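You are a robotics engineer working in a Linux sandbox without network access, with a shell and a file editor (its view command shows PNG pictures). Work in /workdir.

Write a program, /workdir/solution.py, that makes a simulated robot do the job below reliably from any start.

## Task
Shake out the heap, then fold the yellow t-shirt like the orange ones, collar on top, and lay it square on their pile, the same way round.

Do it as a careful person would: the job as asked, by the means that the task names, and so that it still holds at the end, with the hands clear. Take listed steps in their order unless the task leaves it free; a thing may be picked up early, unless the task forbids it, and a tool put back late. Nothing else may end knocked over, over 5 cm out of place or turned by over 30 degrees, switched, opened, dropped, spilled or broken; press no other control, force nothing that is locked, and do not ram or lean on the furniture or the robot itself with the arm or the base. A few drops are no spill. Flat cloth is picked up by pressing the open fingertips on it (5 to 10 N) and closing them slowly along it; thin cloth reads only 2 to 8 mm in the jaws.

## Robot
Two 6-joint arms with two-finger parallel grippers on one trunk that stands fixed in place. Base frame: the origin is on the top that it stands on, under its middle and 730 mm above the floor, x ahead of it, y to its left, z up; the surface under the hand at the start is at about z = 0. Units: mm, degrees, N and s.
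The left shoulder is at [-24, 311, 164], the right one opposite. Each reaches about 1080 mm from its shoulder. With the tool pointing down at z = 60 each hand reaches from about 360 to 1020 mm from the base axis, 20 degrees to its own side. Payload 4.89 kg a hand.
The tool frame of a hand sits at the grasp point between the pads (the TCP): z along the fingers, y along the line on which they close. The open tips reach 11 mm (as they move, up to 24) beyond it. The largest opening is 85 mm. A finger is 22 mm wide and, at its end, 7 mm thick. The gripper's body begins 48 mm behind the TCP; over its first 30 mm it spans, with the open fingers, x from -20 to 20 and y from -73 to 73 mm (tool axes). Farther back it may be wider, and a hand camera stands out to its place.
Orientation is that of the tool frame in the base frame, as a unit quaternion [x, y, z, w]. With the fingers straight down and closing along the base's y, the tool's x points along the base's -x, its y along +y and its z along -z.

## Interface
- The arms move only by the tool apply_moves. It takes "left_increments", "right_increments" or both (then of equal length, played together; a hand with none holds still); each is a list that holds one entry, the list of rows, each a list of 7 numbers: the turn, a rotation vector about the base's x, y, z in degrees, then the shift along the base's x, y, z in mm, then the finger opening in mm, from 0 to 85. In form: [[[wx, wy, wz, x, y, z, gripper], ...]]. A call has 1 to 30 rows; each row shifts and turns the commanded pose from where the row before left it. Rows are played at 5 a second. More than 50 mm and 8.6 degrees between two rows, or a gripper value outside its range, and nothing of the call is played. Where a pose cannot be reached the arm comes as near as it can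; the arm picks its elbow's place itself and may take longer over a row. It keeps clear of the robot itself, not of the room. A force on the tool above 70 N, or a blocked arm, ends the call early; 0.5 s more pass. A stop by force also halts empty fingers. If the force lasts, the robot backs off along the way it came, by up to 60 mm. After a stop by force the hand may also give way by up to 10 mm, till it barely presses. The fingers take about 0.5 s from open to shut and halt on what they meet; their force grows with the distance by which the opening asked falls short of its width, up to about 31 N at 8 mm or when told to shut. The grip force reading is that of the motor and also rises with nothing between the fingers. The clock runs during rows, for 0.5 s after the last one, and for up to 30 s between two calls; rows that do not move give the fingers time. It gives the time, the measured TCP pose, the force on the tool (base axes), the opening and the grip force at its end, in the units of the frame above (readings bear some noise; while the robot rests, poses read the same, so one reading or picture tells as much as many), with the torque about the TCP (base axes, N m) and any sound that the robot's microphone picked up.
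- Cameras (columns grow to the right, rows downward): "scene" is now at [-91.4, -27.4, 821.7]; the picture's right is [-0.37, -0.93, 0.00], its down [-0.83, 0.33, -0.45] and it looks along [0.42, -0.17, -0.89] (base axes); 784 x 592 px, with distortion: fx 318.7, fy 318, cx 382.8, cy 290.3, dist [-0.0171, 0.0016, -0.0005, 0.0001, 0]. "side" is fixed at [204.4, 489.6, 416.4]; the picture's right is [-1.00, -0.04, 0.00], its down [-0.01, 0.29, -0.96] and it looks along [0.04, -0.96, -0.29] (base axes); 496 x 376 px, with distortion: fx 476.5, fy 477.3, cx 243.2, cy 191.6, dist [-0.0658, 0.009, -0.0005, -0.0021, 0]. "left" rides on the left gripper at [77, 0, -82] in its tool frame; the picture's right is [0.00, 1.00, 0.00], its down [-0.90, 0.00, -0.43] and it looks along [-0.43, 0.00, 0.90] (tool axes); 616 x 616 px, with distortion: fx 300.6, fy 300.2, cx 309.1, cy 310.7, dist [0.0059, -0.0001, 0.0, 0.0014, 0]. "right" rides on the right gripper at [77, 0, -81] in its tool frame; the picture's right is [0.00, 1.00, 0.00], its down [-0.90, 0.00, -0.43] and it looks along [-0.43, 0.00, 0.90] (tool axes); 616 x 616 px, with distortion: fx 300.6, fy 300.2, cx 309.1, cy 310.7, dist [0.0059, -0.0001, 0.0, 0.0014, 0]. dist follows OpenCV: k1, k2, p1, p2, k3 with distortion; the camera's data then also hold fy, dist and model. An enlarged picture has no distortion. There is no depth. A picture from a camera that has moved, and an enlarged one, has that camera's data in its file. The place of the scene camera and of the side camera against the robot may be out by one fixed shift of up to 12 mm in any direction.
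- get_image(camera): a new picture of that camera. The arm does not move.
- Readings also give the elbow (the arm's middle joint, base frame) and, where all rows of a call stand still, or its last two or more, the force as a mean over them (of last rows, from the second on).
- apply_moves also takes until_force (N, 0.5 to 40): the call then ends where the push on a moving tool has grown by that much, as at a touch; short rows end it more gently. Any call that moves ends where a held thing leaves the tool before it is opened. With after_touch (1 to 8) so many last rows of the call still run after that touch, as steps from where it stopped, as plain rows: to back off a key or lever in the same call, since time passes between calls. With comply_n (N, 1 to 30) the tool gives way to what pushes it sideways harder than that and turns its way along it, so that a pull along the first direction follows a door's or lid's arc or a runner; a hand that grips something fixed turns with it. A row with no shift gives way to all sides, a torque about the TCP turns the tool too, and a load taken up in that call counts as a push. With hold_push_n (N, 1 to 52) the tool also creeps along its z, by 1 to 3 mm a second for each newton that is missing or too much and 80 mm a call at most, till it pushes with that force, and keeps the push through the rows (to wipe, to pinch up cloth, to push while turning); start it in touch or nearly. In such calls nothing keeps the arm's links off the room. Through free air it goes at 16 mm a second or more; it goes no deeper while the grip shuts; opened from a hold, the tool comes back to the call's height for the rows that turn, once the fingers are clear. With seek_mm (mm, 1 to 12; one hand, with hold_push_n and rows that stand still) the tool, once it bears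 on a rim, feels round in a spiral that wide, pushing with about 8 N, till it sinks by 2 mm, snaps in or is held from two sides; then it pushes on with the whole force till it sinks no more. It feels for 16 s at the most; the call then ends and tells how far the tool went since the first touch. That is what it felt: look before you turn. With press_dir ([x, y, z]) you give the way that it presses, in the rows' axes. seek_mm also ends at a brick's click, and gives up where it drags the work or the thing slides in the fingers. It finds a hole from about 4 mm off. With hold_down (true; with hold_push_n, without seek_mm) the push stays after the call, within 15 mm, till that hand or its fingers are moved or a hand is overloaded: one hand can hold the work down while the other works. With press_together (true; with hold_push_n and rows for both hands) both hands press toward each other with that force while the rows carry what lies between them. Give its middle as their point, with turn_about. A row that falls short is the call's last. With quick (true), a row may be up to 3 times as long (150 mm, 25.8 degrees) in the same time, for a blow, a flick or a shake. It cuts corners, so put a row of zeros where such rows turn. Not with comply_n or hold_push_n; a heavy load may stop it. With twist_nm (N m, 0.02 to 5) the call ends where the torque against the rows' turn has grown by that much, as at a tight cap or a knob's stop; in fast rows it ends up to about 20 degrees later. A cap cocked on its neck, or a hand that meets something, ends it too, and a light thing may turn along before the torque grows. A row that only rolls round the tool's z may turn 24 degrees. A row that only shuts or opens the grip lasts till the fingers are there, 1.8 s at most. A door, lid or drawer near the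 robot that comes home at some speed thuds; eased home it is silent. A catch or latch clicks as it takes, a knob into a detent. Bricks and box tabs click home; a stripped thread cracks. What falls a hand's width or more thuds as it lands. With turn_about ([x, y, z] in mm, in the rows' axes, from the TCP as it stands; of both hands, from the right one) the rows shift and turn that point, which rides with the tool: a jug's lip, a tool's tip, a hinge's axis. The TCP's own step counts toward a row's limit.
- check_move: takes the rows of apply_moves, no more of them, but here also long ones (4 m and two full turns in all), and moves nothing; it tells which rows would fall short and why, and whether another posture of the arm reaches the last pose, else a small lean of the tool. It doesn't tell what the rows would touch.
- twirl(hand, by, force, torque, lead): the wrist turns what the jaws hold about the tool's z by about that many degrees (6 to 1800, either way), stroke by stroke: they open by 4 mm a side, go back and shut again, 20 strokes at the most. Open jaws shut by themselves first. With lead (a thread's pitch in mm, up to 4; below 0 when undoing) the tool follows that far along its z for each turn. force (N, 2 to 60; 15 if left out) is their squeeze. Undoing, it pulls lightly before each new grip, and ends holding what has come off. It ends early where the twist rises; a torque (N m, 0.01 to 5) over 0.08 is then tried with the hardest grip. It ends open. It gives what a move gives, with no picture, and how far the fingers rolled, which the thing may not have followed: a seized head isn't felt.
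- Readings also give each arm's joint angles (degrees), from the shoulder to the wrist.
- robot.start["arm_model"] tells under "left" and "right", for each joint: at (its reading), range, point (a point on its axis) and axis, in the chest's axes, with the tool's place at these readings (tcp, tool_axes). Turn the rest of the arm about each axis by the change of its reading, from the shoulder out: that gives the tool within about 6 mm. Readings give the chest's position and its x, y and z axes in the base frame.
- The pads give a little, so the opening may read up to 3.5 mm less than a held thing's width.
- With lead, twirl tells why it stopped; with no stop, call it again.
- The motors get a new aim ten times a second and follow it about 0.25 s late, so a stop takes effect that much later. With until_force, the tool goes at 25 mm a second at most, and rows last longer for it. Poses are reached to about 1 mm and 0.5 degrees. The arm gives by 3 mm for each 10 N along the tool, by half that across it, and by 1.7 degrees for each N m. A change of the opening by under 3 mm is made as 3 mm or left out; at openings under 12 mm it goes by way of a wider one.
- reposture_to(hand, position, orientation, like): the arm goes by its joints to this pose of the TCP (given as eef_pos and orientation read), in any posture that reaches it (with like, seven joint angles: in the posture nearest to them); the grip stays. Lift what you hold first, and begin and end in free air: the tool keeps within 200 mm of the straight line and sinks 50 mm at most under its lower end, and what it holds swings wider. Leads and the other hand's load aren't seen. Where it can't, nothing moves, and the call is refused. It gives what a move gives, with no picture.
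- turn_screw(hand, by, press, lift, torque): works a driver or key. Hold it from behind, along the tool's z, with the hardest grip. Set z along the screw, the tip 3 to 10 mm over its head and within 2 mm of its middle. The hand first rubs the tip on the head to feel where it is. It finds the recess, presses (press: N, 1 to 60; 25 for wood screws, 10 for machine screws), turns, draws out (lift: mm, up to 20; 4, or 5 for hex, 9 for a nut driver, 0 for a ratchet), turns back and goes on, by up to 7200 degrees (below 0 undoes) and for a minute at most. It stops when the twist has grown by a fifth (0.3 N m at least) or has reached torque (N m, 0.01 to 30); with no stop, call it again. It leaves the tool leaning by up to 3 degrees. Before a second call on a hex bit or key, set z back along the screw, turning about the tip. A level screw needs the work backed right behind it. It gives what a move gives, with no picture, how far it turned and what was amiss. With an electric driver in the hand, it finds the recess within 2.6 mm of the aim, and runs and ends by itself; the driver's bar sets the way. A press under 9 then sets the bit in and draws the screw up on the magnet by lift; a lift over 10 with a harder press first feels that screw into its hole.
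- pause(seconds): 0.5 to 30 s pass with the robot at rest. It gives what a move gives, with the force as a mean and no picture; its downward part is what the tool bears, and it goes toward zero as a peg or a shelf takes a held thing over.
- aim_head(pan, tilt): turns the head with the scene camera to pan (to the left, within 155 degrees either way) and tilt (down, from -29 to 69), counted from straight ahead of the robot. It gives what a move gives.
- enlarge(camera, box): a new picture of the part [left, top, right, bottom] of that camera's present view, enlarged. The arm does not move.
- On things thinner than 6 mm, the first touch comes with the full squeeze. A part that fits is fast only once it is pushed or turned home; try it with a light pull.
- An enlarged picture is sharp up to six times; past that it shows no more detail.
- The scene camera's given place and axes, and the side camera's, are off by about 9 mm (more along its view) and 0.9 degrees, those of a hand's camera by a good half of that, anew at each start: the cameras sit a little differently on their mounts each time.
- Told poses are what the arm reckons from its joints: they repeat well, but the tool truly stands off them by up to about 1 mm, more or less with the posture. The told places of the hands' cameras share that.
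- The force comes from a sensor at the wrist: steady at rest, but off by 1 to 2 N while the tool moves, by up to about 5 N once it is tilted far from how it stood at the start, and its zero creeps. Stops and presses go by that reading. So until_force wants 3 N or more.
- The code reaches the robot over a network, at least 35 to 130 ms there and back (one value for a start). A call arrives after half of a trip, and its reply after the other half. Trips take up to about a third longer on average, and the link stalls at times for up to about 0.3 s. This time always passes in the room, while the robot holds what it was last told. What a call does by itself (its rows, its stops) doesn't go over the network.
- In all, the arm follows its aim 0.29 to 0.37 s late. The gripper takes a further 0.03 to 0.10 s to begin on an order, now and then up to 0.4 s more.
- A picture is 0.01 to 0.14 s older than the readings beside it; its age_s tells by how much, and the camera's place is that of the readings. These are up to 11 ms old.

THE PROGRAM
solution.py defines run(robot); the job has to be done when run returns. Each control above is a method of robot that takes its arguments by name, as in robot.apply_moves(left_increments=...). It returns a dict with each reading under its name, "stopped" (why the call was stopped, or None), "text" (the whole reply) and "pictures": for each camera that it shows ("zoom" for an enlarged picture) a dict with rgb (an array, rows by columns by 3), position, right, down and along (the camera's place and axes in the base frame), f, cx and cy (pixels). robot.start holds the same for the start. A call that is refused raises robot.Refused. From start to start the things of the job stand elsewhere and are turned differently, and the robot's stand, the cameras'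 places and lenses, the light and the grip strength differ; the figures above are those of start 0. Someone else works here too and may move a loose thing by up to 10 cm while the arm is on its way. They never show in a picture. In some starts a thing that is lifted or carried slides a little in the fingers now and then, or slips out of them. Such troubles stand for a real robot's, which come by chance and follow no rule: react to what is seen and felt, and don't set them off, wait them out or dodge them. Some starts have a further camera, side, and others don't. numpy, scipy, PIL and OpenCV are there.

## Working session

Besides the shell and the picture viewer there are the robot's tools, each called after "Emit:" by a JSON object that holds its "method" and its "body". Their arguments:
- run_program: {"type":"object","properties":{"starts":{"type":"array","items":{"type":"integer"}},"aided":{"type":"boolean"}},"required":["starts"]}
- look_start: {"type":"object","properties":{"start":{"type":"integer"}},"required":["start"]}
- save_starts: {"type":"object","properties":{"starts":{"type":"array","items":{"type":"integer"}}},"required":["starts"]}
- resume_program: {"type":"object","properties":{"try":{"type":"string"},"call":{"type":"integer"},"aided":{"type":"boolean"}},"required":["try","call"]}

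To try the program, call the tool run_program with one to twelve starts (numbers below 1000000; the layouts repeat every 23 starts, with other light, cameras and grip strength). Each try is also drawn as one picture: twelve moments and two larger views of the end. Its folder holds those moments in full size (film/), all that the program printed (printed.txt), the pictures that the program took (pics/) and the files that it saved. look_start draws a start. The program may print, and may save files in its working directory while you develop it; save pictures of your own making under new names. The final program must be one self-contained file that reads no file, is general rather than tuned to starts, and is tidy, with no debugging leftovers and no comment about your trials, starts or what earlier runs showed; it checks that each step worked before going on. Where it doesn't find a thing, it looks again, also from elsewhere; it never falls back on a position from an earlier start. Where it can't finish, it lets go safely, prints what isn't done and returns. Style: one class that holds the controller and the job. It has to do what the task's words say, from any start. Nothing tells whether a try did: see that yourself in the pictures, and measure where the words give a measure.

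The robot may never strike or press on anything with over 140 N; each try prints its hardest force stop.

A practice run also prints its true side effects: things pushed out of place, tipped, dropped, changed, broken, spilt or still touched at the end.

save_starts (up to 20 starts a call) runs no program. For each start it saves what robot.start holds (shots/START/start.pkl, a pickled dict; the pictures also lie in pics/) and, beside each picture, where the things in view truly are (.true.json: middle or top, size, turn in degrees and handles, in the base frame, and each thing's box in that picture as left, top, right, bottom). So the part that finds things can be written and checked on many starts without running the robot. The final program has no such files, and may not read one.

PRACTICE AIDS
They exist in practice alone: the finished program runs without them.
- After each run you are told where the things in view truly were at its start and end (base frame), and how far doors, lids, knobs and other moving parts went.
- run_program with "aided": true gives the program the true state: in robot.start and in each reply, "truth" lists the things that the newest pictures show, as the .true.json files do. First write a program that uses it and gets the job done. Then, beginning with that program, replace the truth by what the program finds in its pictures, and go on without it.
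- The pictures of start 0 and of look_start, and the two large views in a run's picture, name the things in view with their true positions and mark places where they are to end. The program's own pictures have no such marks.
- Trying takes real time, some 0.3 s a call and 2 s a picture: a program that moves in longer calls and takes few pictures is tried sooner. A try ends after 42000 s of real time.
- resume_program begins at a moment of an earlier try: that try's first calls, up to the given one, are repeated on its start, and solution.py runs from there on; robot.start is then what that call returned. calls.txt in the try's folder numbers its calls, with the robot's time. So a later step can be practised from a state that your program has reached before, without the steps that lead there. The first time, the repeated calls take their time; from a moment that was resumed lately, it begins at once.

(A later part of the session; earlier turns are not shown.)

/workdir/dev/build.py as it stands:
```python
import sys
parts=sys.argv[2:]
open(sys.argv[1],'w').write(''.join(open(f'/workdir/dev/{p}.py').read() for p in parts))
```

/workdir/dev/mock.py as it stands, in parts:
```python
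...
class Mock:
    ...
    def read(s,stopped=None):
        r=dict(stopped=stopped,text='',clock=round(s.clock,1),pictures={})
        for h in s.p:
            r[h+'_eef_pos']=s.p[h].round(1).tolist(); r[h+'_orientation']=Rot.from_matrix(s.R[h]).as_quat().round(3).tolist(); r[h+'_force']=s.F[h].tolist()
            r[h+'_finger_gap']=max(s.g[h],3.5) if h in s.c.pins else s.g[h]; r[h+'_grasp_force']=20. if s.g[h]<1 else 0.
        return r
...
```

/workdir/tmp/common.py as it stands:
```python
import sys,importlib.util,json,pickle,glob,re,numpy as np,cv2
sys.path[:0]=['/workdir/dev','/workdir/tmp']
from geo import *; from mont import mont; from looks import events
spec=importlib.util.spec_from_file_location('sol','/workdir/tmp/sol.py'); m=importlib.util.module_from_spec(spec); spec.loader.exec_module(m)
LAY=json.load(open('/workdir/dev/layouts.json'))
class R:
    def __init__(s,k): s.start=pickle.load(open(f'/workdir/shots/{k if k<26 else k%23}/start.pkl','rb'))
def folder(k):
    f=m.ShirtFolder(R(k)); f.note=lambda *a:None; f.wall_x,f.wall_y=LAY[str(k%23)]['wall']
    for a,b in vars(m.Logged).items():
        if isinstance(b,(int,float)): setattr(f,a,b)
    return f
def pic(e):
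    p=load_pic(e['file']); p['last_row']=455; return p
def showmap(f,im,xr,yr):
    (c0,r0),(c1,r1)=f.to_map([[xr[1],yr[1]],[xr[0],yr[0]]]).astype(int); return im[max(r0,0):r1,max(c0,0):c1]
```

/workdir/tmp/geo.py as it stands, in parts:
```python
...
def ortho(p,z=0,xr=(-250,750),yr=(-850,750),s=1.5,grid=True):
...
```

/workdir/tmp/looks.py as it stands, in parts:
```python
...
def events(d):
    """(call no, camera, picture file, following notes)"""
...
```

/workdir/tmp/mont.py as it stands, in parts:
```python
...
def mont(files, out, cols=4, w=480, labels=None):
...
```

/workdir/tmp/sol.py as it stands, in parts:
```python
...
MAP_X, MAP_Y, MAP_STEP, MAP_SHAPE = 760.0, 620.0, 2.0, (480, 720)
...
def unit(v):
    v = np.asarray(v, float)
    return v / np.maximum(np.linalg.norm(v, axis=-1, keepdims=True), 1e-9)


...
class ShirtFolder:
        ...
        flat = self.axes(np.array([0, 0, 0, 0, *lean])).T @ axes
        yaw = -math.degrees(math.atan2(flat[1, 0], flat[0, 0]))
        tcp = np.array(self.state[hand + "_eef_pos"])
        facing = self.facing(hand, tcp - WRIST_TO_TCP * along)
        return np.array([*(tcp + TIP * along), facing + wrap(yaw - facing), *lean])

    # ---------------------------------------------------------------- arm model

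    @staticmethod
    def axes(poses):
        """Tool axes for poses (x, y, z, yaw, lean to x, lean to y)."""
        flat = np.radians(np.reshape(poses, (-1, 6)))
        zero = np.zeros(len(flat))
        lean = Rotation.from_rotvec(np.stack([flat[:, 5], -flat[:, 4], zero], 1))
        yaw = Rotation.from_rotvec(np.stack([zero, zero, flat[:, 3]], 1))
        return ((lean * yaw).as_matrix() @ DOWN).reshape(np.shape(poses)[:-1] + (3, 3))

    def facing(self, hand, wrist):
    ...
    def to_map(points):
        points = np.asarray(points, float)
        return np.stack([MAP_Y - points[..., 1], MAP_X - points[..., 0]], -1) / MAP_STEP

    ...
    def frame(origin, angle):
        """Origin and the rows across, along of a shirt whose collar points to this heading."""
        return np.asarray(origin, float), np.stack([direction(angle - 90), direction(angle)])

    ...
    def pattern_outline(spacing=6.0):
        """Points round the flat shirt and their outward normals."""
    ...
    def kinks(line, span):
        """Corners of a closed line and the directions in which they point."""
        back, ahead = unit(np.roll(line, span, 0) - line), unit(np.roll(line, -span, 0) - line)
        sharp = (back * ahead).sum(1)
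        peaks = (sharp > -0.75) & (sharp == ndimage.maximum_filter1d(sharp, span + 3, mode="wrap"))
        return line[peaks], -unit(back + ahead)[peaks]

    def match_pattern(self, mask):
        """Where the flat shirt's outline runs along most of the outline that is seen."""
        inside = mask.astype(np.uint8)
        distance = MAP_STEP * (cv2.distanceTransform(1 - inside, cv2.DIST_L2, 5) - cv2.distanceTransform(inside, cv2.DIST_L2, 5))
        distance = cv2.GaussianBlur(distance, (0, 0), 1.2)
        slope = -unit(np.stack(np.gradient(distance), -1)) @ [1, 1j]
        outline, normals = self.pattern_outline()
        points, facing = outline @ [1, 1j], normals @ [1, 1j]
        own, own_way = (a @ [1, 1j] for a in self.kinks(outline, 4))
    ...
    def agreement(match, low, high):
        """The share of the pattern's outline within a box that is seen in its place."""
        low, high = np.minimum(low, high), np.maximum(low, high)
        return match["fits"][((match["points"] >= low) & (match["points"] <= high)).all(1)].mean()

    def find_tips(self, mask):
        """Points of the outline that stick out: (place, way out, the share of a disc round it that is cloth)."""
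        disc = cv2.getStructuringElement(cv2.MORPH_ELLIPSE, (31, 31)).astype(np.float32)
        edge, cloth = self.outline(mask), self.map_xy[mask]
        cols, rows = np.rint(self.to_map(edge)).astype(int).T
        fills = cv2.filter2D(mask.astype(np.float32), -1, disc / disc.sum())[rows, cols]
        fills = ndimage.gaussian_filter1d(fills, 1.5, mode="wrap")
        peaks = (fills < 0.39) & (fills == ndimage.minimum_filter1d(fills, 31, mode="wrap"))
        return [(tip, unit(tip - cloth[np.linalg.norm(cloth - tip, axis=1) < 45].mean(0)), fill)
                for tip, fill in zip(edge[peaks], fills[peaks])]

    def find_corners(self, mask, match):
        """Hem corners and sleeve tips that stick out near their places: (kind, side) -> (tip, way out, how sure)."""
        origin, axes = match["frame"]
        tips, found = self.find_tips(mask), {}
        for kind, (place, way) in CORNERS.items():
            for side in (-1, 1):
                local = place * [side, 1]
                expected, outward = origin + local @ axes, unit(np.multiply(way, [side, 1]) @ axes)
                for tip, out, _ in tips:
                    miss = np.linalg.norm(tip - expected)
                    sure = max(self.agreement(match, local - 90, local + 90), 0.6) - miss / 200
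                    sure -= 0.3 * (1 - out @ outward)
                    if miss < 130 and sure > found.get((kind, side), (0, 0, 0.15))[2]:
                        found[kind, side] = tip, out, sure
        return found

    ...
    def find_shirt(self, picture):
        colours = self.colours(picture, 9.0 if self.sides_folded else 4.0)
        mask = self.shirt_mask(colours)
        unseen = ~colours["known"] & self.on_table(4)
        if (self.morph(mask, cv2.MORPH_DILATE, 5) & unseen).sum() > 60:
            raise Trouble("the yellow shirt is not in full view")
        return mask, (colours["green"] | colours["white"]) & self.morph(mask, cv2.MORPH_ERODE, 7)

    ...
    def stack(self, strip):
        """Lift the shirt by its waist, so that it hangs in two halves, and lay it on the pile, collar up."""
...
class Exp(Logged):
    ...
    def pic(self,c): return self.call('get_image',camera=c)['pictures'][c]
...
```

```bash
cd /workdir/tmp; cat > v1.py <<'EOF'
from common import *
ims=[];lab=[]
for k in (1,4,11):
    st=R(k).start
    ims.append(cv2.imread(f'/workdir/shots/{k}/pics/000_scene.png')); lab.append(k)
for k in (1,4,11):
    st=R(k).start
    ims.append(ortho(st['pictures']['scene'],0,(-400,700),(-800,700),1.6)); lab.append(k)
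mont(ims,'/workdir/tmp/m1.png',3,660,lab)
EOF
python3 v1.py; cat ../shots/1/pics/000_scene.true.json | tr -d ' \n' | head -c 2500
```

```text
{"time_s":0.0,"things":[{"name":"yellowt-shirt","centre":[113.0,-169.0,35.0],"corners":[[28.0,-131.0,10.0],[45.0,-277.0,4.0],[213.0,-197.0,6.0],[179.0,-71.0,10.0]],"top_z":128.0,"own_corners":[[109.0,-250.0,2.0],[90.0,-174.0,1.0],[211.0,-152.0,1.0],[40.0,-230.0,3.0]],"lies_open":0.17,"neck":[166.0,-78.0,2.0],"box":[346,264,438,344]},{"name":"blueshorts","centre":[352.0,283.0,33.0],"corners":[[234.0,345.0,10.0],[317.0,162.0,1.0],[473.0,309.0,1.0],[367.0,417.0,7.0]],"top_z":123.0,"own_corners":[[404.0,274.0,1.0],[399.0,391.0,1.0],[291.0,406.0,3.0],[264.0,256.0,3.0]],"lies_open":0.18,"neck":[335.0,361.0,1.0],"box":[121,236,235,342]}]}
```

View /workdir/tmp/m1.png

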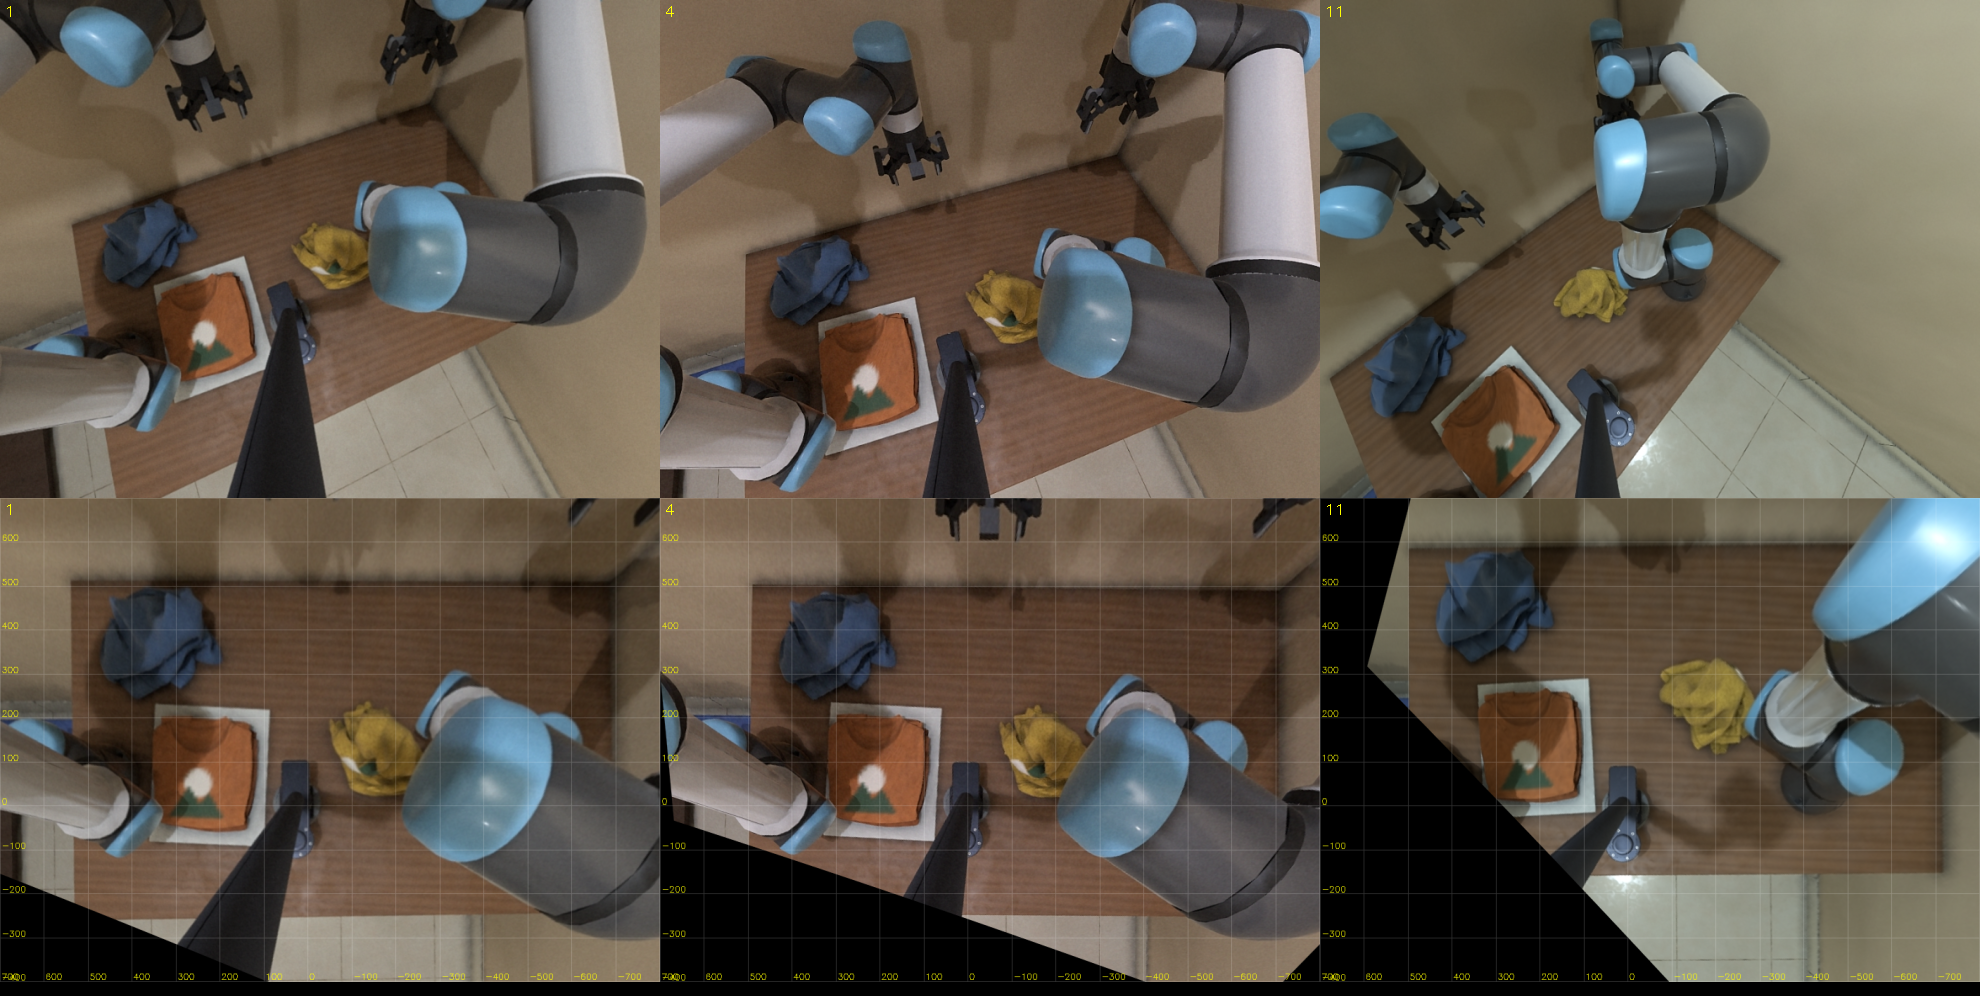

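```bash
cd /workdir; cp dev/job.py dev/job_014.py; cp dev/match.py dev/match_014.py; cp dev/ctl.py dev/ctl_014.py
python3 - <<'EOF'
s=open('/workdir/dev/match.py').read()
a=s.index('    def match_pattern'); b=s.index('    @staticmethod\n    def agreement')
new='''    def settle(self, distance, pivot, turn, local, facing, schedule):
        """Slide and turn copies of some pattern points, given as complex numbers, onto the outline nearby."""
        slope = -unit(np.stack(np.gradient(distance), -1)) @ [1, 1j]
        for width, reach in schedule:
            arm = turn * local
            cells = np.rint(self.to_map(np.stack([(pivot + arm).real, (pivot + arm).imag], -1))).astype(int)
            cells = np.clip(cells[..., 1], 0, MAP_SHAPE[0] - 1), np.clip(cells[..., 0], 0, MAP_SHAPE[1] - 1)
            error, normal = distance[cells], turn * facing
            fits = ((slope[cells] * normal.conj()).real > 0.85) * np.exp(-(error / width) ** 2) * (np.abs(local) < reach)
            rates = np.stack([normal.real, normal.imag, (1j * arm * normal.conj()).real / 100], -1)
            weighted = np.swapaxes(rates * fits[..., None], 1, 2)
            step = -np.linalg.solve(weighted @ rates + 0.3 * np.eye(3), weighted @ error[..., None])
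            pivot, turn = pivot + step[:, 0] + 1j * step[:, 1], turn * np.exp(0.01j * step[:, 2])
        return pivot, turn, fits

    def match_pattern(self, mask):
        """Where the flat shirt's outline runs along most of the outline that is seen."""
        inside = mask.astype(np.uint8)
        distance = MAP_STEP * (cv2.distanceTransform(1 - inside, cv2.DIST_L2, 5) - cv2.distanceTransform(inside, cv2.DIST_L2, 5))
        distance = cv2.GaussianBlur(distance, (0, 0), 1.2)
        outline, normals = self.pattern_outline()
        points = outline @ [1, 1j]
        own, own_way = (a @ [1, 1j] for a in self.kinks(outline, 4))
        seen, seen_way = (a @ [1, 1j] for a in self.kinks(self.outline(mask), 11))
        if not len(seen):
            return None
        turn = (seen_way[:, None, None] / own_way[:, None] * np.exp([-0.2j, 0.2j])).reshape(-1, 1)
        local = points - np.tile(np.repeat(own, 2), len(seen))[:, None]
        pivot, turn, fits = self.settle(distance, np.repeat(seen, 2 * len(own))[:, None], turn, local, normals @ [1, 1j],
                                        ((14, 110), (12, 160), (12, 250), (10, 600), (8, 600), (7, 600), (7, 600)))
        origin = pivot + turn * (local[:, :1] - points[0])
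        cloth = (self.map_xy[::8, ::8][mask[::8, ::8]] @ [1, 1j] - origin) / turn
        across, along = np.abs(cloth.real), cloth.imag
        covered = ((along > -10) & (along < 495 - 0.5 * np.maximum(across - 70, 0))
                   & (across < np.where(along > 260, 285, 185))).mean(1)
        scores = 6 * fits @ np.where(outline[:, 1] > 255, 1.3, 0.7) + 500 * (covered - 1)
        best = scores.argmax()
        return dict(frame=self.frame([origin[best, 0].real, origin[best, 0].imag], np.angle(turn[best, 0], deg=True) + 90),
                    score=scores[best], points=outline, normals=normals, fits=fits[best] > 0.3, distance=distance)

    def refit(self, match, place, low, high):
        """Where a place of the pattern lies by the outline within a box alone: the frame there, and how well it fits."""
        origin, axes = match["frame"]
        part = self.within(match, low, high)
        steps = np.array([-20.0, 0.0, 20.0])
        start = (origin + place @ axes) @ [1, 1j]
        pivot = (start + steps[:, None] + 1j * steps).reshape(-1, 1)
        pivot, turn, fits = self.settle(match["distance"], pivot, np.full_like(pivot, axes[0] @ [1, 1j]),
                                        (match["points"][part] - place) @ [1, 1j], match["normals"][part] @ [1, 1j],
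                                        [(width, 600) for width in (16, 12, 10, 8, 6, 6, 6)])
        best = np.argmax(fits.mean(1) - np.abs(pivot[:, 0] - start) / 250)
        return self.frame([pivot[best, 0].real, pivot[best, 0].imag], np.angle(turn[best, 0], deg=True) + 90), fits[best].mean()

    @staticmethod
    def within(match, low, high):
        return ((match["points"] >= np.minimum(low, high)) & (match["points"] <= np.maximum(low, high))).all(1)

'''
c=s.index('    def find_tips')
s=s[:a]+new+s[c:]
s=s.replace('self.agreement(match, local - 90, local + 90)','match["fits"][self.within(match, local - 90, local + 90)].mean()')
open('/workdir/dev/match.py','w').write(s)
EOF
python3 dev/build.py tmp/sol.py head ctl survey match job log ids e4
cd tmp; cat > loc1.py <<'EOF'
from common import *
ims=[];lab=[];xr=(130,660);yr=(-620,60); S=1.3; P=lambda p:(int((yr[1]-p[1])/S),int((xr[1]-p[0])/S))
want={(0,94):0,(10,124):0,(13,85):0,(14,73):0,(14,94):0,(17,123):0,(17,144):0,(19,119):0,(2,88):0,(20,100):0,(3,93):0,(3,151):0,(5,103):0,(5,127):0,(6,95):0,(6,118):0,(6,140):0,(9,147):0,(10,74):0,(9,71):0}
for s in sorted({k[0] for k in want}):
    f=folder(s)
    for e in events(f'/workdir/runs/010_start{s}'):
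        if e['cam']!='right' or (s,round(e['t'])) not in want or not any(n.startswith('match') for n in e['notes']): continue
        p=pic(e); p['last_row']=440; mask,motif=f.find_shirt(p); match=f.match_pattern(mask); o,A=match['frame']; im=ortho(p,4,xr,yr,S,False); t=''
        side=max((-1,1),key=lambda sd:match['fits'][f.within(match,(100*sd,260),(300*sd,490))].mean())
        for place,low,high in (((92*side,461),(-70*side,425),(170*side,490)),((168*side,0),(50*side,-5),(180*side,130))):
            place=np.array(place,float); (q,B),sc=f.refit(match,place,low,high)
            for x in (match['points'][f.within(match,low,high)]-place)@B+q: cv2.circle(im,P(x),1,(0,255,0),-1)
            cv2.circle(im,P(q),6,(0,0,255),2); cv2.circle(im,P(o+place@A),3,(255,0,0),-1)
            d=(q-o-place@A)@A.T*[side,1]; t+=f' {sc:.2f}({d[0]:.0f},{d[1]:.0f})'
        ims.append(im); lab.append(f"{s} t{e['t']:.0f} {match['score']:.0f}"+t)
mont(ims,'/workdir/tmp/m1.png',4,500,lab)
EOF
OMP_NUM_THREADS=1 python3 loc1.py
```

```text
(no output)
```

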